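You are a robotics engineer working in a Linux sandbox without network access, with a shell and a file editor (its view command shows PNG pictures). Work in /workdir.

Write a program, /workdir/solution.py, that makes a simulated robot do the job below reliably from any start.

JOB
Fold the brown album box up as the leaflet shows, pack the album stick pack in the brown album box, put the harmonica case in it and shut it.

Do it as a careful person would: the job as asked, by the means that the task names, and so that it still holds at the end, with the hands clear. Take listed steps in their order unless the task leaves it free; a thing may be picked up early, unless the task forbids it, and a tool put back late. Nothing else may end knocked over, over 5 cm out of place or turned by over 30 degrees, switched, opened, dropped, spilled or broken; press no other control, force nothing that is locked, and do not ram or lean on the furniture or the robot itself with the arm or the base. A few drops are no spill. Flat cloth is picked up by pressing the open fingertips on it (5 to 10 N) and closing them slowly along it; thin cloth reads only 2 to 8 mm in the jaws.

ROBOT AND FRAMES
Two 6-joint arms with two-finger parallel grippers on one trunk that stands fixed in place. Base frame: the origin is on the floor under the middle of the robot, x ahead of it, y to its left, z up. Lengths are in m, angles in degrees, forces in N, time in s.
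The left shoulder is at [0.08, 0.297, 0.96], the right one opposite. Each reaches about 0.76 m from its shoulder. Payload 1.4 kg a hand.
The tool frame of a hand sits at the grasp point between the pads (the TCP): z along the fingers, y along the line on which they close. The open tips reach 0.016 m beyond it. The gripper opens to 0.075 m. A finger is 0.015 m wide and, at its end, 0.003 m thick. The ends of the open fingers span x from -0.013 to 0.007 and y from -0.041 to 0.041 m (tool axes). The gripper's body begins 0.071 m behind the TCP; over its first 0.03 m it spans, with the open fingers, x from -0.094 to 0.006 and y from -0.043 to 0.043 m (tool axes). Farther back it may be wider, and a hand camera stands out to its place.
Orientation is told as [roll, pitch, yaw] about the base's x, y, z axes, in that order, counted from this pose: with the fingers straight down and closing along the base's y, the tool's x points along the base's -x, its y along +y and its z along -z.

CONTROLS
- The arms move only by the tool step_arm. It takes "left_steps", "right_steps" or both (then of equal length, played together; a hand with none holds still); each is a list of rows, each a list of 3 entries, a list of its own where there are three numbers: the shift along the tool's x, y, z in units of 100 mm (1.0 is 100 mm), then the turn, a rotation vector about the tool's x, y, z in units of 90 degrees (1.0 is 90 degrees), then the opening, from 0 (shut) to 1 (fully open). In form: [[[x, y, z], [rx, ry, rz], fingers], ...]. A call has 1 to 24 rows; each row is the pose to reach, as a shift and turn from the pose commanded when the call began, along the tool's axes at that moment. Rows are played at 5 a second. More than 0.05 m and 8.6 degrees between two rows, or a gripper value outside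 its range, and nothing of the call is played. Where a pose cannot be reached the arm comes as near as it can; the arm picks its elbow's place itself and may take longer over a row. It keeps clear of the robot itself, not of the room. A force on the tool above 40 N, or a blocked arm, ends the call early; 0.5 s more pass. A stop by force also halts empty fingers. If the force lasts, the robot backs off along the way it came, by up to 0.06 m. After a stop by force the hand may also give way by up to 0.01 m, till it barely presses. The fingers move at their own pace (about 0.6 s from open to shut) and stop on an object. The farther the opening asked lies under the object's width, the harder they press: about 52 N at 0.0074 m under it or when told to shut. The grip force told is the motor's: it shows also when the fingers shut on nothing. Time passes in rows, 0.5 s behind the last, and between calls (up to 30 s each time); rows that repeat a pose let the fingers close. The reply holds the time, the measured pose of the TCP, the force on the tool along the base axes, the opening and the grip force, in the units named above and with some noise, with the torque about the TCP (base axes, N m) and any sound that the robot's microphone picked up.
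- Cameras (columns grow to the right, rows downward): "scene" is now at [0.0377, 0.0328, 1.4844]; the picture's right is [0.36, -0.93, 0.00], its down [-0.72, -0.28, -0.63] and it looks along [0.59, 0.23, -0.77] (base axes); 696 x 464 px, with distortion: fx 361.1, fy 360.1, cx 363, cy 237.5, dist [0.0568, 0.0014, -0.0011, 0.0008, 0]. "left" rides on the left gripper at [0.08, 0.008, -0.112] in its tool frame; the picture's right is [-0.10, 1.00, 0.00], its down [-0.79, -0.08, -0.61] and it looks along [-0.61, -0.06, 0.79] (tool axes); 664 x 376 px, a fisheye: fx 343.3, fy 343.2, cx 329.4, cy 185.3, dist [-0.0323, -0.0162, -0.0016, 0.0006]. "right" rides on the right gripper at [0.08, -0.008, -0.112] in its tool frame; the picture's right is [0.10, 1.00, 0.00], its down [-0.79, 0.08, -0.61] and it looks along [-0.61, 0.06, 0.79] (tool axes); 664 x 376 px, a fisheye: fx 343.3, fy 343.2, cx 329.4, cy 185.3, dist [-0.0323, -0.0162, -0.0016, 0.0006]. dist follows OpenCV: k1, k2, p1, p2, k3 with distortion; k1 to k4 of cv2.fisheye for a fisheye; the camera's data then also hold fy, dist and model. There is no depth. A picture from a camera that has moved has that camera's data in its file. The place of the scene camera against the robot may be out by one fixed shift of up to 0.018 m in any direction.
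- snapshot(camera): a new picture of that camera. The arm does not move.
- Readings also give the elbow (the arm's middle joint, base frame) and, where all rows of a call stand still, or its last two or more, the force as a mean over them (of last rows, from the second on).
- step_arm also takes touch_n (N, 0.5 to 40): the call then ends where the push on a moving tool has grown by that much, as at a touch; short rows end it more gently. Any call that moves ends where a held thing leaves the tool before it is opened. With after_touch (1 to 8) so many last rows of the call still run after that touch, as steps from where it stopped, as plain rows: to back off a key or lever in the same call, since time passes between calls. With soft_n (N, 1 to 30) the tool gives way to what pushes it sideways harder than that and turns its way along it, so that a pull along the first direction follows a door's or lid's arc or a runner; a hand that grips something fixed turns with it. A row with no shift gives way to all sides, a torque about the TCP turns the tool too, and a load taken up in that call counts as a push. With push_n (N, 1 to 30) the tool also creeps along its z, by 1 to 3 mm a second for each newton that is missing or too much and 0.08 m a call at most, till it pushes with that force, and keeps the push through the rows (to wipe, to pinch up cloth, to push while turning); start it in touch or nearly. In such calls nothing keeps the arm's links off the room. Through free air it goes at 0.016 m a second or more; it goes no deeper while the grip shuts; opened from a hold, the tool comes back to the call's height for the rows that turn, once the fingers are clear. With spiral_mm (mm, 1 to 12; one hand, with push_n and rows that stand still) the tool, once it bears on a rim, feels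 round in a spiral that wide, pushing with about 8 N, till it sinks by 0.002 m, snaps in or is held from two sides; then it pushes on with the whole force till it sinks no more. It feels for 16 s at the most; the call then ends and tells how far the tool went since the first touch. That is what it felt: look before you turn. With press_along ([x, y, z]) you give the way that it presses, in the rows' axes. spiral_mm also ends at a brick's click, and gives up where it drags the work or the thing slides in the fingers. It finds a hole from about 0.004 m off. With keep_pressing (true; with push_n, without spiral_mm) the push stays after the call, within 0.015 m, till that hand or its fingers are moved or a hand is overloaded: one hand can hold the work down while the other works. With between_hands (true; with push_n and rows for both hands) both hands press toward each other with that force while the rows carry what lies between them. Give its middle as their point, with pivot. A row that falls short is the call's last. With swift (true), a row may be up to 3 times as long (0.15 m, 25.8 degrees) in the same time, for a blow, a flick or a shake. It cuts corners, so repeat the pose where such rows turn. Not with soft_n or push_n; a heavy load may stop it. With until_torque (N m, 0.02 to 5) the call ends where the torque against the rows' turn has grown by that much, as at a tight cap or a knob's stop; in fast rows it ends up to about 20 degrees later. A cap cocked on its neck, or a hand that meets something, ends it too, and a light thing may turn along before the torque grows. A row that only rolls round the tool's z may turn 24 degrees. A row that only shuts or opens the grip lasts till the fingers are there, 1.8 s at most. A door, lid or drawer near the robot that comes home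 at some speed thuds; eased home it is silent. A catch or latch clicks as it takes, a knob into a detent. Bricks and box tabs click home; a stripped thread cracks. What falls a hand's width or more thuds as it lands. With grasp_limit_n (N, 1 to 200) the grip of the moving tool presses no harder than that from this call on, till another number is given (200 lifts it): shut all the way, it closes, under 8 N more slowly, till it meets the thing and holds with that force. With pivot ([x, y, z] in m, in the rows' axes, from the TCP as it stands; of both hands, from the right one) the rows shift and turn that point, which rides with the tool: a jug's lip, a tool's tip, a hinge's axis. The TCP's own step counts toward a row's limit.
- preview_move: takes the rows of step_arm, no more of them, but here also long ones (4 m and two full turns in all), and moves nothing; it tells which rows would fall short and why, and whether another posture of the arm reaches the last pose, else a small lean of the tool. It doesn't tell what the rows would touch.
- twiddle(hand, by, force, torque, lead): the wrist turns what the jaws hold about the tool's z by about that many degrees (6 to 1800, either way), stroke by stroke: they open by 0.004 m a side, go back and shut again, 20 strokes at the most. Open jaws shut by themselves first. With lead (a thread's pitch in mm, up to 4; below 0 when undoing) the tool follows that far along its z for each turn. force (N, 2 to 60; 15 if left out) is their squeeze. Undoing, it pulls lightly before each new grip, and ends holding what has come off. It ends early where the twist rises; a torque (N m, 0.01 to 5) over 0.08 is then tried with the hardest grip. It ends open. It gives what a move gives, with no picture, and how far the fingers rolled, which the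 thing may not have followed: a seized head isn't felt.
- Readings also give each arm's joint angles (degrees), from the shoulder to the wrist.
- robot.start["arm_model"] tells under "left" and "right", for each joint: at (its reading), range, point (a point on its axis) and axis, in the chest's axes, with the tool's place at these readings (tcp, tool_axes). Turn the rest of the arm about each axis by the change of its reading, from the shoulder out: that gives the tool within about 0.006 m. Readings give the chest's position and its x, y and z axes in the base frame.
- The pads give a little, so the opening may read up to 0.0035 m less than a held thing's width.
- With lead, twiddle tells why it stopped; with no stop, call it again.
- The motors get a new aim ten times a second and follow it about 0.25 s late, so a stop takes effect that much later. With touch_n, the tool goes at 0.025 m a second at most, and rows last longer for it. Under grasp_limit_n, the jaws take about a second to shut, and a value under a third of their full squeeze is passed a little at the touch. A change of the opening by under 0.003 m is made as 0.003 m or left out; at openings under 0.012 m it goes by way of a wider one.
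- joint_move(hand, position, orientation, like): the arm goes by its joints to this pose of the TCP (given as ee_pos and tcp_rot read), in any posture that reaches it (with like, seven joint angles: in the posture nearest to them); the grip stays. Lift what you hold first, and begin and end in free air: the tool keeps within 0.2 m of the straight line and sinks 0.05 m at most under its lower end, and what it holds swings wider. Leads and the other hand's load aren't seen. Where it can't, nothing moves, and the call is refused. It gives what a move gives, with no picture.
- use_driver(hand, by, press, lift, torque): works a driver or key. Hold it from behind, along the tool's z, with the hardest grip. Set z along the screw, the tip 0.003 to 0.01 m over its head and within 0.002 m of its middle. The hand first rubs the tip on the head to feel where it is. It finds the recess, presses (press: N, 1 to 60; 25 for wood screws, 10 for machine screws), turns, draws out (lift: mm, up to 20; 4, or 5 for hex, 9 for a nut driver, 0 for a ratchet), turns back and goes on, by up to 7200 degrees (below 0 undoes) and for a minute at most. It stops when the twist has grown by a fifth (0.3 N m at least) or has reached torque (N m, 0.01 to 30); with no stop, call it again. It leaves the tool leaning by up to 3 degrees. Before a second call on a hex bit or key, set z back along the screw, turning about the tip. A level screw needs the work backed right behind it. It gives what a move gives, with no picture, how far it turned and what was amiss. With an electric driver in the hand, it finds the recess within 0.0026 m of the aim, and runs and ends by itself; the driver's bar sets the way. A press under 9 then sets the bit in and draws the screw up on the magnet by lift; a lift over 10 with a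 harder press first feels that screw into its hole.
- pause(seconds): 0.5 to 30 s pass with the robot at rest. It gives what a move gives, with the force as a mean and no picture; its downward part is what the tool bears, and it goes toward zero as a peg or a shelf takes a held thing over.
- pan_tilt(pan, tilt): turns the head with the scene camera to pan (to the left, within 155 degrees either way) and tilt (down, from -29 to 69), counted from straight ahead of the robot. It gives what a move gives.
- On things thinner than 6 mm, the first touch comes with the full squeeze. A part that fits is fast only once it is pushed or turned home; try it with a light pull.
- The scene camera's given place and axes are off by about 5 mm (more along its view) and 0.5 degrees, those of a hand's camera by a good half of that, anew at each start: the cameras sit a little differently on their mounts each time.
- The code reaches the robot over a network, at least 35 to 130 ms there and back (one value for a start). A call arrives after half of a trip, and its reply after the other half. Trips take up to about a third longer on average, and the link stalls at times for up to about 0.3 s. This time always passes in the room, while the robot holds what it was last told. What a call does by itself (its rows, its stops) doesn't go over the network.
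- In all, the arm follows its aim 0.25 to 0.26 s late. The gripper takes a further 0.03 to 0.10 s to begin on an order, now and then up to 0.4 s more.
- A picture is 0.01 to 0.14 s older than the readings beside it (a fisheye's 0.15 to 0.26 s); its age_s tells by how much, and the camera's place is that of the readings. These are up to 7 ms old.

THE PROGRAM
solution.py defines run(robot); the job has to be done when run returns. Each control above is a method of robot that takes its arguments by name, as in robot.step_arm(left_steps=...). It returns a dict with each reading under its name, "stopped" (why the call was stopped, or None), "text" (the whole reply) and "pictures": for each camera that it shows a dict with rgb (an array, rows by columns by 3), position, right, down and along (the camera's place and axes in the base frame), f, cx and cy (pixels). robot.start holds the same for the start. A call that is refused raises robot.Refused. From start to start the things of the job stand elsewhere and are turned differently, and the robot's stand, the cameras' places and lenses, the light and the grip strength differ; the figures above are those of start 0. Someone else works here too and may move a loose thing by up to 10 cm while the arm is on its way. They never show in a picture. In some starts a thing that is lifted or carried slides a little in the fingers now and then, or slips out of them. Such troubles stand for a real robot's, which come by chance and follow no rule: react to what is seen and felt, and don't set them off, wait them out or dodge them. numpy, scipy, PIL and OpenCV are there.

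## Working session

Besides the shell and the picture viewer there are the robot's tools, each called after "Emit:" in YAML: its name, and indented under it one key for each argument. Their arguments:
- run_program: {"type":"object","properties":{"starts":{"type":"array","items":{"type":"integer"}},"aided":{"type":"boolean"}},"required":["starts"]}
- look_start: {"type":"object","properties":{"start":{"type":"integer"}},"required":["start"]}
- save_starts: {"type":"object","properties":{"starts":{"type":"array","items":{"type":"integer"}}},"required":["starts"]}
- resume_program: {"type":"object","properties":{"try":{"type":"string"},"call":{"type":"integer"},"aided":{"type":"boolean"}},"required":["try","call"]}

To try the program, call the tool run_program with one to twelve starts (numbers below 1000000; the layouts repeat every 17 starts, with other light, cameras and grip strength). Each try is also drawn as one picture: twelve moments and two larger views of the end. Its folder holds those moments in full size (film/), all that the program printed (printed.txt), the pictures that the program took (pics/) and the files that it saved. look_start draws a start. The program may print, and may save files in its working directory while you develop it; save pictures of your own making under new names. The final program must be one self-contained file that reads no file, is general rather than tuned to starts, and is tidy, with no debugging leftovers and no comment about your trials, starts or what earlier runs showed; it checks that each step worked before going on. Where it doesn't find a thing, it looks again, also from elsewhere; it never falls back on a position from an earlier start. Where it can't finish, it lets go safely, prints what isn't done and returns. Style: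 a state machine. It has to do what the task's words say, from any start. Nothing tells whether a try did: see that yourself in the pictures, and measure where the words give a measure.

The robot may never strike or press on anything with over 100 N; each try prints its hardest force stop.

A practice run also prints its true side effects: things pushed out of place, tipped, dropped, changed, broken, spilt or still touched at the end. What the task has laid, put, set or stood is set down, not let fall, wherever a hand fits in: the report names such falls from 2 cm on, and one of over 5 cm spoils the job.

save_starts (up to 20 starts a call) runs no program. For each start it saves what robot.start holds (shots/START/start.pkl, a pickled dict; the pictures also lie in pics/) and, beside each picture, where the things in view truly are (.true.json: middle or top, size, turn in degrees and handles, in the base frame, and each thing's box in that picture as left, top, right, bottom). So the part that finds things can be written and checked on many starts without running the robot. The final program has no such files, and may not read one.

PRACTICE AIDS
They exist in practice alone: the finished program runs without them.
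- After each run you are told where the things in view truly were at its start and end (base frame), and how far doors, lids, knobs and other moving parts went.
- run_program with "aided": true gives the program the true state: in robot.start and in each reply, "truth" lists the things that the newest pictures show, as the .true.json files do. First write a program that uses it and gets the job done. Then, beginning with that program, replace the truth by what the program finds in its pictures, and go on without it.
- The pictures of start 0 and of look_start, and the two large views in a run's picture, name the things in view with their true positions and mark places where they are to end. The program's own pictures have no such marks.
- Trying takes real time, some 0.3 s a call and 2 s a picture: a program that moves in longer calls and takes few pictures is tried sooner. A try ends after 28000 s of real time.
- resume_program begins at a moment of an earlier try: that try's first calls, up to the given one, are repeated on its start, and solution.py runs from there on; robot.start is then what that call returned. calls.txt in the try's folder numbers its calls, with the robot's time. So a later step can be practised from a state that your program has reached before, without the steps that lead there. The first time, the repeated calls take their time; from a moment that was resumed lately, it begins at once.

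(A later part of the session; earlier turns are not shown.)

```bash
cd /workdir/dev; sed -n '/^class Closer/,$p' src/55_strokes.py; cat mont.py
```

```text
class Closer(Straddle):
    """Lifts the lid and brings it over; `total` is the lid's fold plus that of the back wall."""

    AJAR = 149
    WAYS = ((1, -1), range(-25, 26, 5))

    def __init__(self, frames, flip, lean):
        super().__init__(frames, "back", 0, flip, lean)
        self.low = Straddle(frames, "back", 0, flip, flip * min(flip * lean, 5))        # keeps its body off the table
        self.reach, self.proud = 48, 0      # where the finger bears at last: how far in, and how far off the lid

    @property
    def outline(self):
        return [self.pose((200, 120), 0, -15, WIDE), self.entry(0, 0), self.tip((220, 3), -50), self.under(240, 40),
                self.under(193, 69), self.under(66, 58), self.behind(90, 12, 75), self.tip((-43, 93), -33, WIDE)] \
            + self.duet

    @property
    def duet(self):
        return [self.astride(self.AJAR)] * 2

    def tip(self, place, tilt, gap=0, **loads):
        return (self.low if place[1] < 20 else self).pose(place, -gap / 2 - 3, tilt, gap, **loads)

    def under(self, radius, slope, force=0):
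        """The fingertips are this far from the foot of the back wall, and push it round."""
        return self.tip(polar(radius, slope), -50, inward=force * sin(slope), press=-force * cos(slope))

    def behind(self, back, lid, along, force=0):
        """The fingertips push on the lid, this far from its crease."""
        total = back + lid
        return self.tip(polar(48.9, back) + polar(along, total) + polar(THICK / 2, total - 90),
                        np.interp(total, (70, 100), (-50, -45)), inward=force * sin(total), press=-force * cos(total))

    def lid_height(self, total):
        return 48.9 - (self.reach * sin(total) + THICK / 2) / cos(total)

    def astride(self, total, inward=1, press=3):
        """One finger bears on the lid, and the other backs the back wall."""
        return self.tip((-self.reach, self.lid_height(total) + self.proud), -45,
                        min((self.reach + 2) / cos(45) - 3, WIDE), inward=inward, press=press)

    def entry(self, back, lid):
        """Where the hand begins: behind the back wall if that stands up, or else beyond the lid's end."""
        if back + lid > 62:
            return self.under(100, 28)
        return self.tip(polar(48.9, back) + polar(196, back + lid) + (0, 40), -50)

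    def pry(self, arm):
        """Feels for the table beyond the lid's end, slides up to that end just clear of it, and gives it a first bend."""
        for place in ((234, 18), (224, 10)):
            arm.rig.follow({arm: self.tip(place, -50)}, 0.012)
        arm.glide(self.tip((220, 0), -50, press=1), speed=0.02, dwell=1)
        floor = self.measure(arm, -3)[1]
        for _ in range(3):
            out = min(self.measure(arm, -3)[0], 218)
            if arm.glide(self.tip((out, floor + 0.5), -50), self.tip((196, floor + 1), -50, inward=1), speed=0.02):
                break
        radius, arm.lead = np.clip(self.measure(arm, -3)[0] - 2, 193, 205), np.zeros(3)
        arm.glide(*[self.under(radius, angle, 1.2) for angle in (5, 15, 25, 35, 45)], speed=0.06)
        arm.glide(self.under(245, 44), speed=0.06)      # draws straight back, as the fingertips may sit in the flap's crease
        arm.glide(self.under(250, 30), self.under(250, 15))

    def lift(self, arm, back, lid):
        """Lifts the lid till its end clears the hand's body, and slides down to its root; yields whether each move went."""
        slope, radius = back + 0.75 * lid, np.linalg.norm(polar(48.9, 0) + polar(153.1, lid + 12)) - 13
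        if slope < 10:
            self.pry(arm)
        slope = max(slope, 12)
        yield arm.glide(self.under(235, slope - 8), self.under(radius, slope - 8))
        yield arm.glide(*[self.under(radius, angle, 1.2) for angle in np.linspace(slope, 69, 6)], speed=0.06)
        yield arm.glide(self.under(95, 69, 1))

    def stand_up(self, arm, lid):
        """Stands the back wall up before it bends the lid, as else the wings would run into the ears."""
        for angle, force in ((56, 1), (68, 3), (80, 3.5), (90, 3.5)):     # above the crease, where a fingertip would catch
            yield arm.rig.follow({arm: self.behind(angle, lid, 18, force)}, 0.008, speed=0.04)
        arm.lead = arm.lead * EZ
        for fold, along, force in ((12, 75, 2), (24, 75, 3.5), (36, 68, 3.5), (46, 62, 3.5)):
            if fold > lid:
                yield arm.rig.follow({arm: self.behind(90, fold, along, force)}, 0.012)

    def push_back(self, arm, back, lid):
        """Pushes a lid that has sprung open over again, without sliding along it."""
        yield arm.glide(self.behind(back - 9, lid, 62))
        for k in (0.1, 0.4, 0.7, 1):
            yield arm.rig.follow({arm: self.behind(back + (90 - back) * k, lid + (46 - lid) * k, 62, 3 * k)}, 0.008)

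    def sweep(self, arm, back, lid):
        """Brings the lid half over, and opens the hand so slowly that the finger on the lid stays in its place."""
        if back + lid <= 62:
            yield from self.lift(arm, back, lid)
        yield from self.push_back(arm, back, lid) if back > 35 and lid > 25 else self.stand_up(arm, max(lid, 10))
        poses = [self.tip((-43, 93), -33, gap, inward=3, press=2) for gap in np.linspace(0, WIDE, 10)]
        for _ in range(2):
            yield arm.rig.follow({arm: poses[0]}, 0.012, speed=0.04)
        yield arm.glide(*poses[1:], dwell=1)

    def settle(self, arm):
        """Presses the lid down till it is ajar, and stops pushing the box; tells whether it went."""
        arm.rig.follow({arm: self.tip((-42, 84), -33, WIDE, inward=2, press=3)}, 0.012)     # first below the wall's top
        for total in (143, 147, self.AJAR):
            arm.rig.follow({arm: self.astride(total, 2.5)}, 0.012)
        out, up = self.measure(arm, -arm.width * 500 - 3)
        self.reach, arm.lead = np.clip(-out, 36, 53), arm.lead * EZ
        arm.glide(self.astride(self.AJAR))
        return -out > 32 and up < self.lid_height(self.AJAR) + 12

    def bear(self, arm, total):
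        """Notes where the finger is on a lid that is seen to stand at this angle; tells whether it can hold it ajar."""
        self.origin = self.origin + self.axis * (((arm.goal or arm.here()).at - self.origin) @ self.axis)
        out, up = self.measure(arm, -arm.width * 500 - 3)
        self.reach = np.clip(-out, 36, 53)
        self.proud = np.clip(up - self.lid_height(total), -8, 8)
        return total > 130 and 26 < -out < 66

    def leave(self, arm):
        arm.lead = np.zeros(3)
        arm.glide(*[self.tip(place, -45, WIDE) for place in ((5 - self.reach, 88), (-15, 105), (30, 110), (90, 110))],
                  speed=0.05)


class Tucker(Straddle):
    """Holds the box down while the lid comes over; then one finger leads the flap in, and the other the lid down."""

    WAYS = Closer.WAYS
    GAP = 40

    def __init__(self, frames, flip, lean):
        super().__init__(frames, "front", 0, flip, lean)

    @property
    def outline(self):
        return [self.aside(), self.hold(40), self.hold(press=14), self.tip((-10, 138))] + self.duet

    @property
    def duet(self):
        return [self.tip((-15, 53)), self.tip((10, 27), press=7)]

    def tip(self, place, **loads):
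        return self.pose(place, self.GAP / 2, -35, self.GAP, **loads)

    def hold(self, up=0, press=0):
        return self.pose((-2.5, 50 + up), 0, -40, 0, press=press, inward=press / 4)

    def hold_down(self, arm):
        """Sets the shut fingertips on the front wall's top, and only then presses."""
        arm.glide(self.hold(40))
        arm.rig.follow({arm: self.hold(12)}, 0.008)
        arm.glide(self.hold(-2), speed=0.02, dwell=1)
        arm.glide(self.hold(press=14))
        arm.lead = np.zeros(3)

    def aside(self, back=0):
        pose = self.pose((70, 100), 0, -45, 0)
        return pose.but(at=pose.at + pose.R @ (0.04, 0, -back))

    @staticmethod
    def on_flap(back, total, flap):
        """A place on the flap's outer face, near its edge."""
        out, up = polar(48.9, back) + polar(153.1, total) + polar(31, total + flap) + polar(THICK / 2, total + flap - 90)
        return np.array([-out - 2 * HALF_Y, up])

    def backing(self, closer, force):
        """The other hand stays where it is, and meets this push behind the back wall."""
        held = closer.goal or closer.here()
        return held.but(at=held.at - closer.lead, push=self.out * force)

    def lead(self, arm, closer, stations):
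        """Goes through these places with these pushes."""
        for place, inward in stations:
            goal = self.tip(place, inward=inward, press=1.5)
            arm.rig.move({arm: [goal], closer: [self.backing(closer, inward)]}, speed=0.05)
            arm.catch_up(goal, 0.012)

    def bend(self, arm, closer, back, total, flap):
        """Bends the flap under; tells whether the finger got down with it."""
        above = self.on_flap(back, total - 8, flap)
        arm.glide(self.tip(above + (40, 5)), self.tip(above))
        arm.glide(self.tip(self.on_flap(back, total + 1, flap + 5), press=1), speed=0.04)
        self.lead(arm, closer, (((-4, 100), 1), ((-6, 91), 2.5), ((-12, 83), 3.5), ((-13, 81), 3.5)))
        out, up = self.measure(arm, self.GAP / 2)
        return out < -6 and up < 92

    def withdraw(self, arm, closer):
        arm.lead = np.zeros(3)
        arm.rig.move({arm: [self.tip(self.measure(arm, self.GAP / 2) + (15, 10)), self.tip((25, 140)), self.aside()],
                      closer: [self.backing(closer, 0)]}, speed=0.05)

    def lower(self, arm, closer):
        self.lead(arm, closer, (((-14, 79), 3.5), ((-15, 72), 3.5), ((-15.5, 63), 3.5), ((-15.5, 54), 3.5)))
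        arm.lead = arm.lead * EZ
        self.lead(arm, closer, (((-9, 57), 1), ((11, 57), 0)))

    def press(self, arm):
        for out in (10, 18):
            arm.glide(self.tip((out, 27), press=7), speed=0.03)
            if self.measure(arm, self.GAP / 2)[1] < 40:
                break
            arm.glide(self.tip((out, 58)), self.tip((out + 9, 58)))     # the outer finger came down on the front wall
        arm.rig.call("pause", seconds=10)
        arm.lead = np.zeros(3)
        arm.glide(self.tip((out, 34)), self.tip((out + 4, 55)), self.aside(), speed=0.04)
import sys,glob,cv2,numpy as np,os
# usage: mont.py run cols scale name...   (names: 004_left, film/03, or a glob)
if os.path.exists('/tmp/m.png'): os.remove('/tmp/m.png')
run=sorted(glob.glob('/workdir/runs/%s*'%(sys.argv[1] if sys.argv[1]!='-' else '')))[-1]; cols=int(sys.argv[2]); sc=float(sys.argv[3])
ims=[]
for n in sys.argv[4:]:
    crop=None
    if ':' in n: n,c=n.split(':'); crop=list(map(int,c.split(',')))
    fs=sorted(glob.glob(f'{run}/pics/{n}.png')+glob.glob(f'{run}/{n}.png')+glob.glob(f'{run}/{n}.jpg'))
    for f in fs:
        im=cv2.imread(f)
        if '/pics/' in f and 'scene' not in f: im=cv2.rotate(im,cv2.ROTATE_180)
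        if crop: im=im[crop[1]:crop[3],crop[0]:crop[2]]
        im=cv2.resize(im,None,fx=sc,fy=sc,interpolation=cv2.INTER_AREA if sc<1 else cv2.INTER_CUBIC)
        cv2.putText(im,os.path.basename(f)[:-4],(3,14),0,0.5,(0,255,255),1); ims.append(im)
W=max(i.shape[1] for i in ims); rows=[]
for k in range(0,len(ims),cols):
    g=ims[k:k+cols]; H=max(i.shape[0] for i in g); r=np.zeros((H,W*cols,3),np.uint8)
    for j,i in enumerate(g): r[:i.shape[0],j*W:j*W+i.shape[1]]=i
    rows.append(r)
cv2.imwrite('/tmp/m.png',np.vstack(rows))
```

```bash
cd /workdir/dev; python3 mont.py 104_start131 3 0.75 234_left 237_right 240_left 285_scene:150,130,560,400 287_right 290_left 324_scene:150,130,560,400 326_right 329_left; cp /tmp/m.png /tmp/m131.png; python3 mont.py 104_start137 3 0.75 627_left 630_right 632_left 670_scene:150,130,560,400 672_left 679_left 682_right 712_scene:150,130,560,400 805_scene:150,130,560,400; cp /tmp/m.png /tmp/m137.png; python3 mont.py 104_start136 2 0.9 511_left 514_right 516_left 541_scene; cp /tmp/m.png /tmp/m136.png; cd ../runs; sed -n '205,300p' 104_start131/calls.txt | awk '{printf "%s %s %s; ", $1,$2,substr($4,1,5)}'; echo; sed -n '572,700p' 104_start137/calls.txt | awk '{printf "%s %s %s; ", $1,$2,substr($4,1,5)}'; cat 104_start131/pics/240_left.json | head -c 900
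```

```text
205 443.4 step_; 206 445.7 step_; 207 447.7 step_; 208 449.7 step_; 209 450.9 step_; 210 454.5 step_; 211 456.1 step_; 212 458.4 step_; 213 459.6 step_; 214 460.7 step_; 215 461.7 step_; 216 463.1 step_; 217 464.1 step_; 218 465.1 step_; 219 466.1 step_; 220 467.6 step_; 221 469.2 step_; 222 470.8 step_; 223 471.7 step_; 224 473.5 step_; 225 474.8 step_; 226 476.8 step_; 227 478.9 step_; 228 480.3 step_; 229 481.4 step_; 230 485.6 step_; 231 489.8 step_; 232 493.9 step_; 233 497.5 step_; 234 501.1 step_; 235 505.3 step_; 236 509.6 step_; 237 510.6 step_; 238 512.0 step_; 239 514.0 step_; 240 519.4 step_; 241 520.5 pan_t; 242 521.6 pause; 243 521.7 snaps; 244 527.6 step_; 245 527.7 snaps; 246 530.7 step_; 247 535.1 step_; 248 535.2 snaps; 249 537.5 step_; 250 539.3 step_; 251 540.9 step_; 252 544.1 step_; 253 545.7 step_; 254 549.0 step_; 255 550.3 step_; 256 551.8 step_; 257 552.8 step_; 258 553.9 step_; 259 554.9 step_; 260 555.9 step_; 261 556.9 step_; 262 558.3 step_; 263 560.4 step_; 264 562.4 step_; 265 563.8 step_; 266 564.7 step_; 267 568.9 step_; 268 572.5 step_; 269 576.0 step_; 270 579.6 step_; 271 583.2 step_; 272 587.4 step_; 273 591.7 step_; 274 592.7 step_; 275 594.1 step_; 276 595.9 step_; 277 601.1 step_; 278 602.2 pan_t; 279 603.4 pause; 280 603.5 snaps; 281 609.4 step_; 282 609.5 snaps; 283 612.5 step_; 284 616.9 step_; 285 617.0 snaps; 286 619.3 step_; 287 621.1 step_; 288 622.7 step_; 289 626.0 step_; 290 627.6 step_; 291 630.9 step_; 292 632.6 step_; 293 634.2 step_; 294 635.2 step_; 295 636.2 step_; 296 637.2 step_; 297 638.2 step_; 298 639.2 step_; 299 640.3 step_; 300 641.7 step_; 
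572 1110.1 step_; 573 1114.3 step_; 574 1114.3 snaps; 575 1117.2 step_; 576 1117.3 snaps; 577 1119.4 step_; 578 1121.0 step_; 579 1122.1 step_; 580 1123.7 step_; 581 1125.5 step_; 582 1126.6 step_; 583 1127.6 step_; 584 1129.0 step_; 585 1130.9 step_; 586 1134.3 step_; 587 1135.7 step_; 588 1138.0 step_; 589 1140.0 step_; 590 1145.2 step_; 591 1147.0 step_; 592 1148.5 step_; 593 1149.3 step_; 594 1150.3 step_; 595 1151.2 step_; 596 1153.2 step_; 597 1154.0 step_; 598 1154.9 step_; 599 1155.9 step_; 600 1156.9 step_; 601 1157.7 step_; 602 1160.2 step_; 603 1162.0 step_; 604 1163.4 step_; 605 1165.5 step_; 606 1166.9 step_; 607 1168.3 step_; 608 1171.6 step_; 609 1176.0 step_; 610 1186.6 pause; 611 1187.6 pan_t; 612 1188.7 pause; 613 1188.7 snaps; 614 1214.4 step_; 615 1214.5 snaps; 616 1216.7 step_; 617 1218.5 step_; 618 1220.4 step_; 619 1221.8 step_; 620 1223.2 step_; 621 1224.1 step_; 622 1224.2 snaps; 623 1230.0 step_; 624 1234.2 step_; 625 1234.3 snaps; 626 1237.8 step_; 627 1239.4 step_; 628 1240.6 step_; 629 1242.2 step_; 630 1243.9 step_; 631 1246.3 step_; 632 1247.5 step_; 633 1248.4 step_; 634 1249.4 step_; 635 1251.2 step_; 636 1251.9 step_; 637 1254.6 step_; 638 1255.4 step_; 639 1256.4 step_; 640 1257.4 step_; 641 1258.1 step_; 642 1259.1 step_; 643 1263.1 step_; 644 1264.8 step_; 645 1266.3 step_; 646 1267.9 step_; 647 1269.2 step_; 648 1270.6 step_; 649 1273.2 step_; 650 1277.8 step_; 651 1288.3 pause; 652 1289.4 pan_t; 653 1290.4 pause; 654 1290.5 snaps; 655 1299.1 step_; 656 1299.1 snaps; 657 1302.7 step_; 658 1304.2 step_; 659 1305.4 step_; 660 1307.0 step_; 661 1308.8 step_; 662 1311.3 step_; 663 1312.5 step_; 664 1313.5 step_; 665 1314.4 step_; 666 1316.2 step_; 667 1317.0 step_; 668 1319.5 step_; 669 1320.3 step_; 670 1321.3 step_; 671 1322.2 step_; 672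 1323.0 step_; 673 1324.0 step_; 674 1327.7 step_; 675 1329.5 step_; 676 1330.9 step_; 677 1332.2 step_; 678 1333.6 step_; 679 1335.0 step_; 680 1337.5 step_; 681 1342.2 step_; 682 1352.8 pause; 683 1353.8 pan_t; 684 1354.9 pause; 685 1354.9 snaps; 686 1360.0 step_; 687 1360.1 snaps; 688 1363.9 step_; 689 1365.4 step_; 690 1366.6 step_; 691 1368.2 step_; 692 1369.9 step_; 693 1372.5 step_; 694 1373.8 step_; 695 1374.8 step_; 696 1375.7 step_; 697 1377.5 step_; 698 1378.5 step_; 699 1381.0 step_; 700 1381.8 step_; {"position": [0.3378, 0.3801, 0.9206], "right": [0.9613, 0.2753, -0.0002], "down": [0.1538, -0.5362, 0.83], "along": [0.2283, -0.798, -0.5579], "f": 343.3, "cx": 329.4, "cy": 185.3, "fy": 343.2, "dist": [-0.0323, -0.0162, -0.0016, 0.0006], "model": "fisheye", "age_s": 0.256}
```

View /tmp/m131.png

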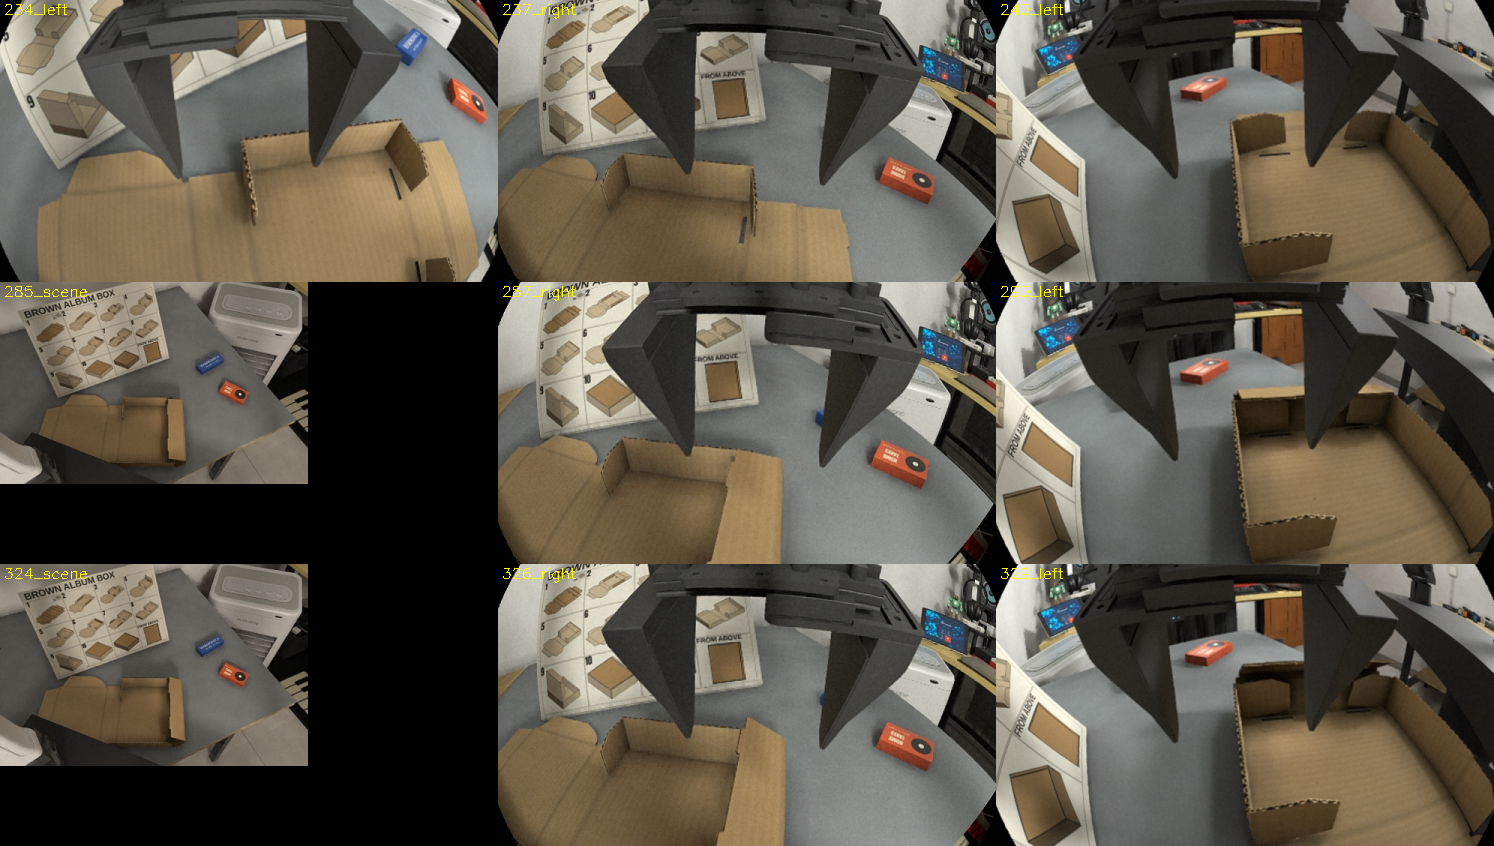

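View /tmp/m137.png

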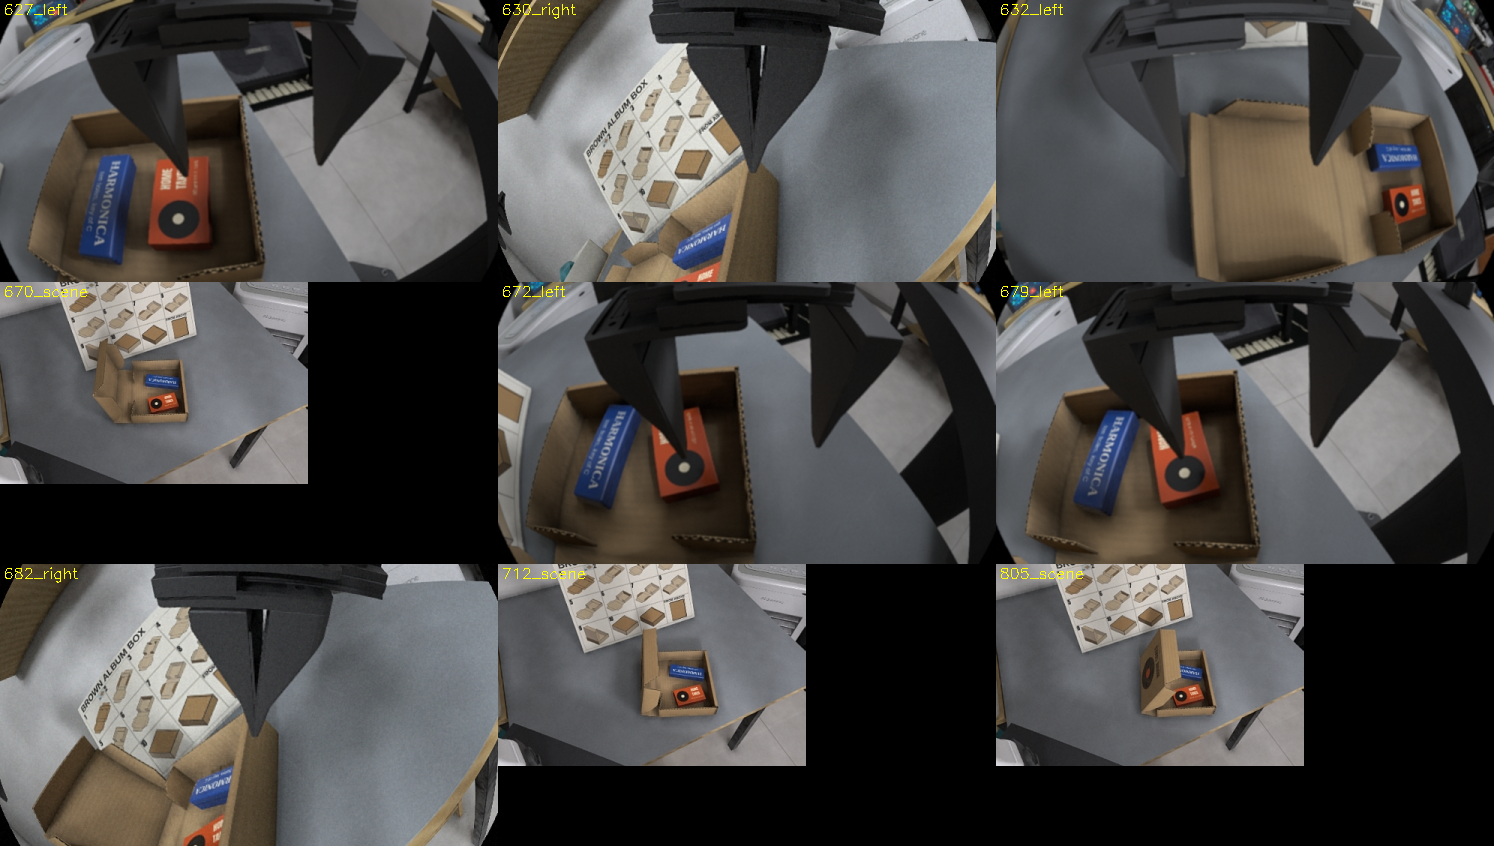

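View /tmp/m136.png

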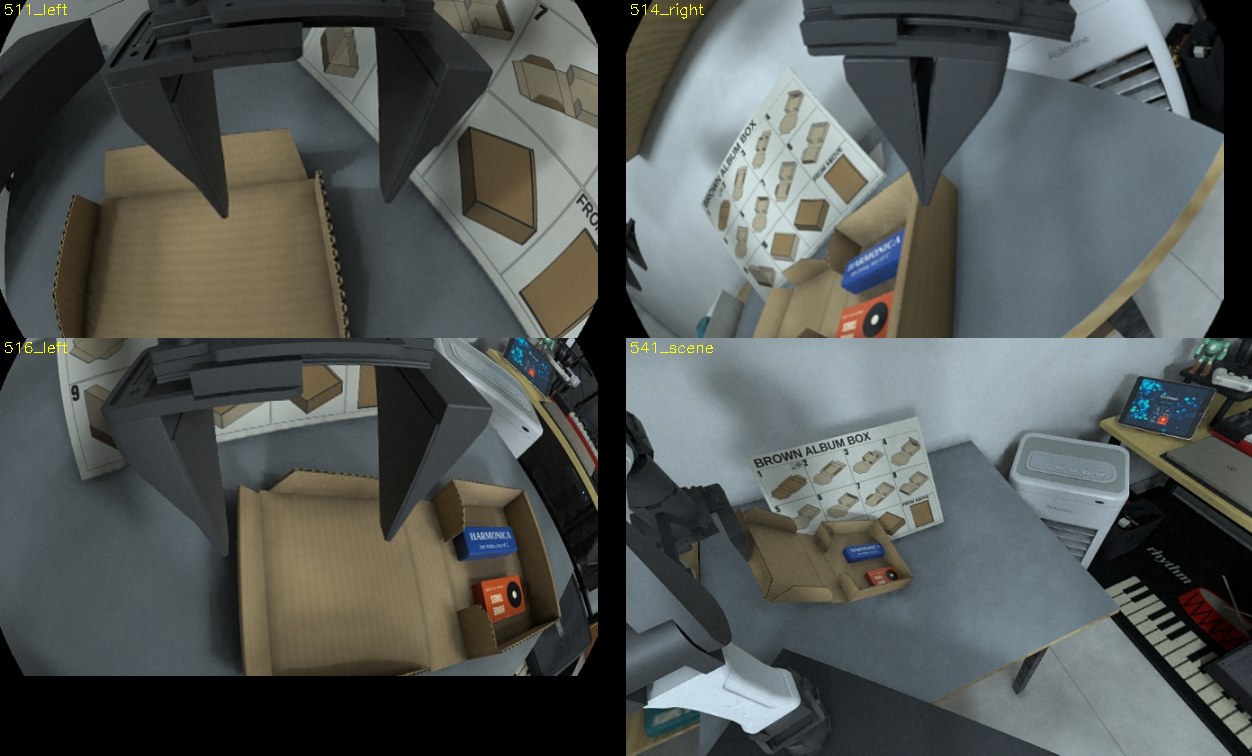

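```bash
cd /workdir/dev; sed -n '/^class EarTurner/,/^class Packer/p' src/50_strokes.py src/55_strokes.py | sed -n '/^class EarTurner/,/^class Packer/p' | head -230
```

```text
class EarTurner:
    """Takes an ear from above and swings it about its upright crease."""

    def __init__(self, frames, crease, flip, first):
        parent, point, out, _ = PANELS[crease]
        R, offset = (part[NAMES.index(parent)] for part in frames)
        self.out = R @ (*out, 0)
        self.axis = np.cross(self.out, R[:, 2])
        self.up = self.axis * np.sign(self.axis[2])
        self.origin = offset + R @ (np.sign(point[0]) * 127, point[1], THICK / 2) / 1000
        self.flip, self.first, self.cost = flip, first, first / 4

    @property
    def outline(self):
        return [self.vantage(0), self.pose(85, 30, 45), self.pose(0, 45, 0, self.first)] + [
            self.pose(a, 3) for a in np.linspace(self.first, 156, 5)]

    def vantage(self, angle):
        return self.pose(angle, WIDE, 55, max(angle, self.first))

    def pose(self, angle, gap, up=0, turn=None, squeeze=0, press=0):
        out = rot(self.axis * angle) @ self.out
        x = rot(self.axis * (angle if turn is None else turn)) @ self.out * self.flip
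        return Pose(self.origin + (out * (40 + 5 * self.flip) + self.up * up) / 1000,
                    np.array([x, np.cross(-self.up, x), -self.up]).T, gap / 1000, push=-EZ * press,
                    twist=np.cross(self.out * 0.15, EZ * press), aim=max(gap - squeeze, 0) / 1000)

    def swing(self, arm, angle, goal):
        """Swings the ear, and bears on the box's far end meanwhile, lest the box turn along."""
        first = max(angle, self.first)
        arm.glide(self.pose(angle, 40, 35, first), self.pose(angle, 40, 0, first), dwell=1)
        arm.glide(self.pose((angle + first) / 2, 20, 0, first), self.pose(first, 3, squeeze=3),
                  dwell=2, speed=0.03, grasp_limit_n=200)
        arm.glide(*[self.pose(a, 3, squeeze=3, press=3) for a in np.linspace(first, goal, int((goal - first) / 7.5) + 2)])
        arm.rig.call("pause", seconds=6)
        rest = goal * 0.57
        arm.glide(*[self.pose(a, 3, squeeze=3, press=3) for a in np.linspace(goal, rest, 10)[1:]])
        arm.glide(self.pose(rest, 30), self.pose(rest, 30), self.pose(rest, 30, 45))


class WallHolder:
    """Holds a side wall from above, to slide the box or to pitch it about its back crease."""

    WAYS = ((28, -20), (1, -1), range(-20, 30, 5))

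    def __init__(self, frames, side, y, flip, lean):
        R, offset = (part[NAMES.index(side)] for part in frames)
        self.R, self.origin = frames[0][0], frames[1][0]
        self.point = (offset + R @ (np.sign(PANELS[side][1][0]) * 0.125, y / 1000, 0.0015) - self.origin) @ self.R * 1000
        self.axes = rot(-EX * lean) @ np.array([-flip * EY, -flip * EX, -EZ]).T
        self.cost, self.hinge = abs(lean) / 5, HALF_Y

    @property
    def outline(self):
        return [self.pose(0, WIDE, 55), self.pose(0)]

    def pose(self, pitch, gap=3, up=0, press=0):
        hinge, turn = np.array([0, self.hinge, THICK / 2]), rot(-EX * pitch)
        at = hinge + turn @ (self.point + EZ * up - hinge)
        return Pose(self.origin + self.R @ at / 1000, self.R @ turn @ self.axes, gap / 1000, push=-EZ * press,
                    aim=0 if gap <= 3 else None)

    def sliding(self, heading):
        return self.pose(0)

    def take(self, arm):
        arm.glide(self.pose(0, 32, 40), self.pose(0, 32), dwell=1)
        arm.glide(self.pose(0), dwell=4, grasp_limit_n=200)

    def leave(self, arm):
        arm.glide(self.pose(0, 28), dwell=2)
        arm.glide(self.pose(0, 28, 55))


class Dragger:
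    """Presses the open fingertips on the base, to slide a box that has no wall within reach."""

    WAYS = (range(0, 360, 30), (0, 15, 30))

    def __init__(self, frames, heading, lean):
        self.at, self.R, self.cost = on_card(frames, 0, 0, THICK), frames[0][0] @ facing(heading, lean), lean / 5

    @property
    def outline(self):
        return [self.pose(85), self.pose(0, -EZ * 6)]

    def pose(self, up, push=(0, 0, 0)):
        return Pose(self.at + EZ * up / 1000, self.R, FULL_OPEN, push=push)

    def sliding(self, heading):
        return self.pose(0, 2 * heading - EZ * 6)

    def take(self, arm):
        arm.glide(self.pose(60), self.pose(10))
        arm.glide(self.pose(0, -EZ * 6), speed=0.02)

    def leave(self, arm):
        arm.glide(self.pose(0), self.pose(70))


class Pitcher(WallHolder):
    """Holds a side wall and pitches the box, so that its front comes off the table."""

    WAYS = (("side L", "side R"), [48], [-1], range(0, 25, 5))      # clear of the inner wall and of the back ear

    @property
    def outline(self):
        return [self.pose(0, WIDE, 55), self.pose(0, press=14), self.pose(self.pitch)]

    @property
    def duet(self):
        return [self.pose(self.pitch)] * 2 + [self.pose(0, press=14)] * 4

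    @property
    def pitch(self):
        """The pitch that lifts the front crease by half the base's depth."""
        return np.arcsin(HALF_Y / (HALF_Y + self.hinge)) / RAD

    def front_crease(self, pitch):
        return polar(HALF_Y + self.hinge, pitch) - (HALF_Y + self.hinge, 0)


class Roller(Straddle):
    """Pushes the front wall up and rolls its inner wall over the ears and down into the box."""

    WAYS = ((0, 35, -35), (1, -1), range(-25, 26, 5))
    # The inner fingertip's place, the hand's tilt, the gap, the push inward and the push down.
    OVER = ((-11, 83, -31, 68, 3, 0), (-23, 79, -31, 68, 5, 2), (-32, 72, -31, 68, 4.5, 3.5))
    ASTRIDE = (-38, 68, -31, 47, 4.5, 4.5)
    DOWN = ((-43, 57, -21, 48, 3.5, 6), (-43, 48, -13, 46, 3.5, 7), (-39, 40, -8, 40, 3.5, 9), (-32, 31, -3, 33, 3, 10),
            (-30, 18, 0, 30, 3, 10), (-27, 7, 0, 27, 3, 8))

    def __init__(self, frames, along, flip, lean):
        super().__init__(frames, "front", along, flip, lean)
        self.cost += abs(along) / 10 + 99 * (flip * lean > 10)       # else the hand's body would sit on the wall

    @property
    def outline(self):
        return [self.vantage()] + self.duet

    @property
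    def duet(self):
        return [self.tip((80, 100), -35), self.tip((-10, 165), -20)] + [
            self.station(*station) for station in (self.ASTRIDE, self.DOWN[1], self.DOWN[-1])] + [self.pinch(0)]

    def vantage(self):
        return self.pose((10, 120), 0, 0, WIDE)

    def tip(self, place, tilt, gap=0, **loads):
        return self.pose(place, -gap / 2 - 1.5, tilt, gap, **loads)

    def station(self, out, up, tilt, gap, inward, press):
        return self.tip((out, up), tilt, gap, inward=inward, press=press)

    @staticmethod
    def behind(front, slope, along):
        """The place behind the inner wall when the front wall and itself have these slopes."""
        return polar(48.9, front) + polar(6.5, front + 0.25 * (slope - front)) + polar(along, slope) + polar(3, slope - 90)

    def raise_wall(self, arm, holder, hold):
        """Gets behind the front while the other hand pitches the box, and stands it up as the box comes level."""
        rig, taken, crease = arm.rig, holder.here().at, hold.front_crease(hold.pitch)
        holder.glide(*[hold.pose(p, press=1) for p in np.linspace(0, hold.pitch, 6)], spin=25)
        start = crease + polar(107, hold.pitch - 2) - polar(30, 65)
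        middle, last = crease + self.behind(65, 70, 28), self.behind(78, 86, 30)
        arm.glide(self.tip(start + (45, 50), -35), self.tip(start + (16, 0), -35))
        for pose in (self.tip((start + middle) / 2 + 5, -35, inward=0.2), self.tip(middle, -30, inward=0.4),
                     self.tip(crease + last, -20, inward=0.7)):
            rig.follow({arm: pose}, 0.008, speed=0.04)
        pitches = np.linspace(hold.pitch, 0, 16)[1:]
        rig.move({arm: [self.tip(hold.front_crease(p) + last, -20, inward=1) for p in pitches],
                  holder: [hold.pose(p, press=1) for p in pitches]}, speed=0.2)
        self.origin = self.origin + (holder.here().at - taken) * (1, 1, 0)
        holder.glide(hold.pose(0, press=14))
        arm.lead = np.zeros(3)
        shut, opened = self.tip(last, -20, inward=1), self.station(8, 85, -31, 68, 1, 0)
        arm.glide(*[shut.towards(opened, k) for k in np.linspace(0, 1, 9)[1:]])

    def inner_tip(self, arm):
        return self.measure(arm, -arm.width * 500 - 1.5)

    def come_up(self, arm, height):
        """Brings the open hand up to a front that is half raised already."""
        arm.glide(self.station(110, 100, -31, 68, 0, 0), self.station(100, 62, -31, 68, 0, 0),
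                  self.station(50, 68, -31, 68, 0, 0))
        arm.glide(self.station(15, height, -31, 68, 0.7, 0), speed=0.04)

    def bend_over(self, arm, firmness):
        """Takes the inner wall over the ears, leaning harder where it holds back; tells whether it was felt to go."""
        for out, up, tilt, gap, inward, press in self.OVER:
            for extra in range(5):
                arm.glide(self.station(out, up, tilt, gap, inward * firmness + extra, press * firmness), speed=0.04)
                short = self.inner_tip(arm)[0] - out
                if short < 7:
                    break
            if abs(short) > 17:
                return False
        return True

    def roll_down(self, arm, fresh):
        """Takes the inner wall down into the box, pressing harder where it holds back; tells whether it went."""
        arm.glide(self.station(*self.ASTRIDE), dwell=2, speed=0.03)
        if fresh and self.inner_tip(arm)[1] < 55:
            return False
        stuck = 0
        for out, up, tilt, gap, inward, press in self.DOWN:
            for extra in range(4):
                arm.glide(self.station(out, up, tilt, gap - 2 * extra, inward, press + 3 * extra), speed=0.04)
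                if self.inner_tip(arm)[1] < up + 7:
                    stuck = 0
                    break
            else:
                stuck += 1
            if stuck > 1:
                break
        return not stuck

    def roll(self, arm, holder, hold, front, bend):
        """Rolls the wall into the box from these angles of its foot and its top; tells whether it is pinched there."""
        if front < 40:
            self.raise_wall(arm, holder, hold)
        else:
            holder.glide(hold.pose(0, press=14))
            self.come_up(arm, 80 if bend < 60 else 68)
        return (bend >= 60 or self.bend_over(arm, np.interp(bend, (8, 20), (1, 0.5)))) \
            and self.roll_down(arm, bend < 15) and self.clamp(arm)

    def pinch(self, gap):
        return self.pose((1.5, 2), max(gap, 9) / 2, 0, max(gap, 9), press=3, inward=3 * (gap > 15),
                         squeeze=max(9 - gap, 0))
```

```bash
cd /workdir/dev; cat src/50_strokes.py src/55_strokes.py | sed -n '/    def pinch(self, gap)/,/^class Packer/p' | head -90; sed -n '/^class Role/,/^class Planner/p' src/60_plan.py; cat src/50_strokes.py | sed -n '/^class Straddle/,/^class Folder/p'
```

```text
    def pinch(self, gap):
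        return self.pose((1.5, 2), max(gap, 9) / 2, 0, max(gap, 9), press=3, inward=3 * (gap > 15),
                         squeeze=max(9 - gap, 0))

    def clamp(self, arm):
        """Pinches the two walls together at their foot; tells whether they are between the fingers."""
        arm.glide(self.pinch(19), dwell=2)
        arm.glide(self.pinch(0), dwell=5)
        self.origin = self.origin + self.out * (self.measure(arm)[0] + 3) / 1000
        return arm.width > 0.0045

    def lock(self, arm, other, presser):
        """Eases the pinch while the other hand presses on the wall's top, till the tabs click into their slots."""
        for press in (16, 22, 26, 30):
            other.glide(presser.pose(press=press), speed=0.02, dwell=2)
            for gap in (10, 13, 0):
                if arm.rig.clicks < 2:
                    arm.glide(self.pinch(gap), dwell=4)
            presser.recover(other)
            if arm.rig.clicks >= 2:
                break
        other.glide(presser.pose(3), presser.pose(60))
        arm.glide(self.pose((-3, 5), 0, 0, 28), dwell=2)
        arm.glide(self.pose((-3, 75), 0, 0, 28))


class Presser:
    """Presses on one end of the front wall's top with the shut fingertips."""

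    WAYS = ((-75, 75), (-90, -70), range(5, 50, 10), (0, 20))

    def __init__(self, frames, x, heading, lean, stoop):
        self.at = on_card(frames, x, 5 - HALF_Y, WALL + 4)
        self.R = frames[0][0] @ rot(EY * np.sign(x) * lean) @ facing(heading, stoop)
        self.point = TIP + EX * (0.003 if stoop else -0.003)
        self.down = frames[0][0] @ (0, -sin(stoop / 3), -1)
        self.cost = lean / 15 + abs(heading + 90) / 7 + stoop / 3

    @property
    def outline(self):
        return [self.pose(60), self.pose(press=22)]

    @property
    def duet(self):
        return self.outline

    def pose(self, up=0, press=0):
        return Pose(self.at + EZ * up / 1000, self.R, 0, self.point, self.down * press)

    def recover(self, arm):
        """Lifts fingertips that have slid off the wall, and aims them more to its other side."""
        here = arm.here(self.point)
        if here.at[2] < self.at[2] - 0.014:
            arm.glide(here, here.but(at=(*here.at[:2], self.at[2] + 0.015)))
            self.at = self.at - unit((here.at - self.at) * (1, 1, 0)) * 0.003
            arm.glide(self.pose(8))


class Packer:
class Role:
    """A hand's part in a step, with all the ways in which it can be played."""

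    def __init__(self, hands, kind, *choices):
        frames = CARD.frames((0, 0, 0), {"side L": 85, "side R": 85})
        self.strokes = {((hand, way),): kind(frames, *way) for hand, way in product(hands, product(*choices))}
        self.chart = None

    def ratings(self, site, boxes):
        """For each cast of hands and ways, how well it goes with the box lying at each of these places."""
        rated = {}
        for cast, stroke in self.strokes.items():
            room = site.room(cast[0][0], stroke.outline, boxes)
            rated[cast] = room - stroke.cost * np.clip(room / 20, 0, 0.7)
        return rated

    def shun(self, arm, way):
        """Makes a way that did not work less likely to be chosen again."""
        stroke = self.strokes[(arm.hand, way), ]
        stroke.cost, self.chart = min(stroke.cost + 8, 19), None

    def best(self, site, boxes):
        """The rating and the cast that do best with the box at all of these places."""
        return max(((rating.min(), cast) for cast, rating in self.ratings(site, boxes).items()), key=lambda r: r[0])


class Duet(Role):
    """Two roles that are played together, by ways in which the hands keep clear of each other."""

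    # The balls round each wrist that the robot keeps apart.
    WRIST = np.array([(-0.043, 0, -0.1), (-0.044, 0, -0.17), (0.08, 0, -0.12)]), np.array([0.055, 0.078, 0.032])

    def __init__(self, first, second):
        self.roles, self.chart = (first, second), None
        count = len(next(iter(first.strokes.values())).duet)        # the first may join in for the last poses only
        self.poses = {cast: stroke.duet[-count:] for role in self.roles for cast, stroke in role.strokes.items()}
        gaps = [self.gaps(*([[balls(pose) for pose in self.poses[cast]] for cast in role.strokes] for role in self.roles))
                for balls in (self.hand, self.wrist)]
        self.room = dict(zip(product(first.strokes, second.strokes), np.minimum(*gaps).ravel()))

    @staticmethod
    def hand(pose):
        return np.c_[hand_balls(pose.tcp, pose.R, pose.width)]

    def wrist(self, pose):
        return np.c_[pose.tcp + pose.push / 400 + self.WRIST[0] @ pose.R.T, self.WRIST[1]]

    @staticmethod
    def gaps(first, second):
        a, b = np.array(first)[:, None, :, :, None], np.array(second)[None, :, :, None]
        return (np.linalg.norm((a - b)[..., :3], axis=-1) - (a + b)[..., 3]).min((2, 3, 4)) * 1000

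    def ratings(self, site, boxes):
        boxes, rated = np.array(boxes, float), {}
        first, second = (role.ratings(site, boxes) for role in self.roles)
        for (a, b), room in self.room.items():
            if room > 5:
                rating = np.minimum(np.minimum(first[a], second[b]), room)
                fit = rating > 0
                if fit.any():
                    rating[fit] = np.minimum(rating[fit], self.elbow_room(a, b, boxes[fit]))
                rated[a + b] = rating + (first[a] + second[b]).clip(0) * (rating > 0) / 40
        return rated

    def elbow_room(self, first, second, boxes):
        """How far the two arms keep from each other in these casts, with the box at each of these places."""
        a, b = (limb_points(cast[0][0], *placed(self.poses[cast], boxes)) for cast in (first, second))
        return np.linalg.norm(a[:, :, :, None] - b[:, :, None], axis=-1).min((1, 2, 3)) * 1000 - 110


class Relay(Role):
    """Two duets in a row, through which the second hand keeps to its way."""

    def __init__(self, first, then, throughout):
        self.duets, self.chart = (Duet(first, throughout), Duet(then, throughout)), None

    def ratings(self, site, boxes):
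        first, then = (duet.ratings(site, boxes) for duet in self.duets)
        sequels = {}
        for (_, kept), rating in then.items():
            sequels[kept] = np.maximum(sequels.get(kept, rating), rating)
        return {cast: np.minimum(rating, sequels[cast[1]]) + (rating + sequels[cast[1]]).clip(0) / 80
                for cast, rating in first.items() if cast[1] in sequels}

    def sequels(self, site, box, kept):
        """The ways for the first hand's second role, the best first."""
        rated = self.duets[1].ratings(site, [box])
        return [cast[0][1] for cast in sorted(rated, key=lambda cast: -rated[cast].min()) if cast[1] == kept]


class Planner:
class Straddle:
    """A hand set across a crease; places are (out, up) in mm from the middle of the crease."""

    def __init__(self, frames, crease, along, flip, lean):
        self.crease, self.along, self.flip = crease, along, flip
        self.length, self.cost = LENGTH[crease.split()[0]], abs(lean) / 3
        _, point, out, _ = PANELS[crease]
        self.out = frames[0][0] @ (*out, 0)
        self.axis = np.cross(self.out, EZ)
        self.origin = on_card(frames, *point, THICK / 2) + self.axis * along / 1000
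        self.upright = rot(self.out * lean) @ np.array([-flip * self.axis, flip * self.out, -EZ]).T
        self.corner = -0.0055 * np.sign(self.upright[2, 0].round(2))

    def pose(self, place, aside, tilt, gap, press=0, inward=0, twist=0, squeeze=0):
        """The point of the fingers' end that lies `aside` mm outward of their middle is at `place`."""
        return Pose(self.origin + (self.out * place[0] + EZ * place[1]) / 1000, rot(self.axis * tilt) @ self.upright,
                    gap / 1000, (self.corner, self.flip * aside / 1000, TIP_Z), -EZ * press - self.out * inward,
                    -self.axis * twist, max(gap - squeeze, 0) / 1000)

    def measure(self, arm, aside=0):
        """The place where such a point of the fingers' end is now."""
        at = arm.here(self.pose((0, 0), aside, 0, 0).point).at - self.origin
        return np.array([at @ self.out, at[2]]) * 1000


class Folder(Straddle):
```

```bash
cd /workdir/runs; for d in 103_start1{15,17,18,21,23}; do echo "== $d"; grep -E "^[0-9]+ (clamp|pry|lift|stand_up|hold_down) " $d/log.txt | grep -vE " scoop " | awk '/clamp|pry|stand_up/ || (/lift/ && /th-50/)' | cut -d' ' -f1,2,4,7- | sed 's/ g[0-9]*//; s/ w0//' | cut -c1-70 | tr '\n' ';' ; echo; done
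```

```text
== 103_start115
249 clamp B(-14,2) w19 inner=108 top=70 STOP left-tool;250 clamp (98,54,24) R B(-23,1) A(-4,1) th-2 w19;251 clamp B(-10,1) w8;534 pry B(236,16);535 pry B(226,8);536 pry B(223,-1);537 pry B(206,-0);538 pry B(145,141) lid=13;539 pry B(178,169) lid=-3;540 pry B(246,62);542 lift B(69,173) back=62 lid=11;543 lift B(36,88) back=67 beL=88 lid=7;544 stand_up B(38,57) back=59 lid=5;545 stand_up B(25,60) back=71;546 stand_up B(10,64) back=84;547 stand_up B(2,63) back=90;548 stand_up B(-11,118) lid=11;549 stand_up B(-30,118) lid=25;550 stand_up B(-40,106) lid=36;551 stand_up B(-46,95) lid=46;
== 103_start117
274 clamp B(-24,7) w21 feL=90 inner=76 top=87;275 clamp B(-10,6) w9 inner=109 top=72;452 pry B(235,15);453 pry B(227,8);454 pry B(224,1);455 pry B(201,1);456 pry B(142,137) lid=13;457 pry B(178,167) lid=-3;458 pry B(245,63);460 lift B(71,172) back=61 lid=11;462 stand_up B(36,58) back=62;463 stand_up B(24,61) back=73 lid=4;464 stand_up B(11,64) back=84;465 stand_up B(3,64) back=90 beL=90;466 stand_up B(-10,114) lid=12;467 stand_up B(-27,116) lid=25;468 stand_up B(-43,107) lid=39;469 stand_up B(-48,97) lid=47;
== 103_start118
426 clamp B(-25,2) w21 inner=83 top=83;427 clamp B(-18,1) w18 inner=92 top=77;739 pry B(236,16);740 pry B(227,8);741 pry B(224,-1);742 pry B(199,-1) flap=56;743 pry B(140,135) flap=54 lid=13;744 pry B(178,166) lid=-3;745 pry B(243,62);747 lift B(69,173) back=61 lid=11;748 lift B(37,88) back=65 lid=7;749 stand_up B(35,58) back=61;750 stand_up B(26,60) back=69 lid=4;751 stand_up B(11,64) back=82;752 stand_up B(1,63) back=90;753 stand_up B(-10,116) lid=10;754 stand_up B(-27,115) lid=23;755 stand_up B(-42,106) lid=37;756 stand_up B(-47,96) lid=45;
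== 103_start121
225 clamp B(-20,6) w19 inner=89 top=79 STOP left-tool;226 clamp (100,56,27) R B(-21,5) A(-2,5) th-2 w19;227 clamp B(-9,4) w8 inner=103;535 pry B(236,15);536 pry B(226,7);537 pry B(223,-0);538 pry B(197,2) flap=55 lid=6;539 pry B(138,133) back=30 flap=52 lid=20;540 pry B(179,166) lid=4;541 pry B(244,63);542 lift B(188,11) back=6;543 lift B(70,173) back=56 lid=18;544 lift B(36,87) back=63 lid=15;545 stand_up B(38,56) back=56 lid=10;546 stand_up B(25,60) back=68;547 stand_up B(8,66) back=83;548 stand_up B(-1,66) back=90;549 stand_up B(-14,118) lid=14;550 stand_up B(-28,116) lid=24;551 stand_up B(-43,107) lid=37;552 stand_up B(-44,94) lid=45;
== 103_start123
216 clamp B(-20,3) w19 inner=95 top=74 STOP left-tool;217 clamp (99,57,30) R B(-22,2) A(-3,2) th-1 w19;218 clamp B(-10,2) w9 inner=110 top=70;473 pry B(235,15);474 pry B(227,6);475 pry B(225,-2);476 pry B(198,-0) flap=56 lid=5;477 pry B(140,135) flap=53 front=90 lid=20;478 pry B(178,167) lid=4;479 pry B(244,61);480 lift B(191,10) back=6;481 lift B(70,171) back=56 lid=19;482 lift B(37,87) back=63 lid=15;483 stand_up B(37,57) back=58 lid=12;484 stand_up B(25,60) back=68;485 stand_up B(10,64) back=82;486 stand_up B(0,65) back=90;487 stand_up B(-13,119);488 stand_up B(-26,114) lid=24;489 stand_up B(-42,104) lid=39;490 stand_up B(-46,97) lid=46;
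```

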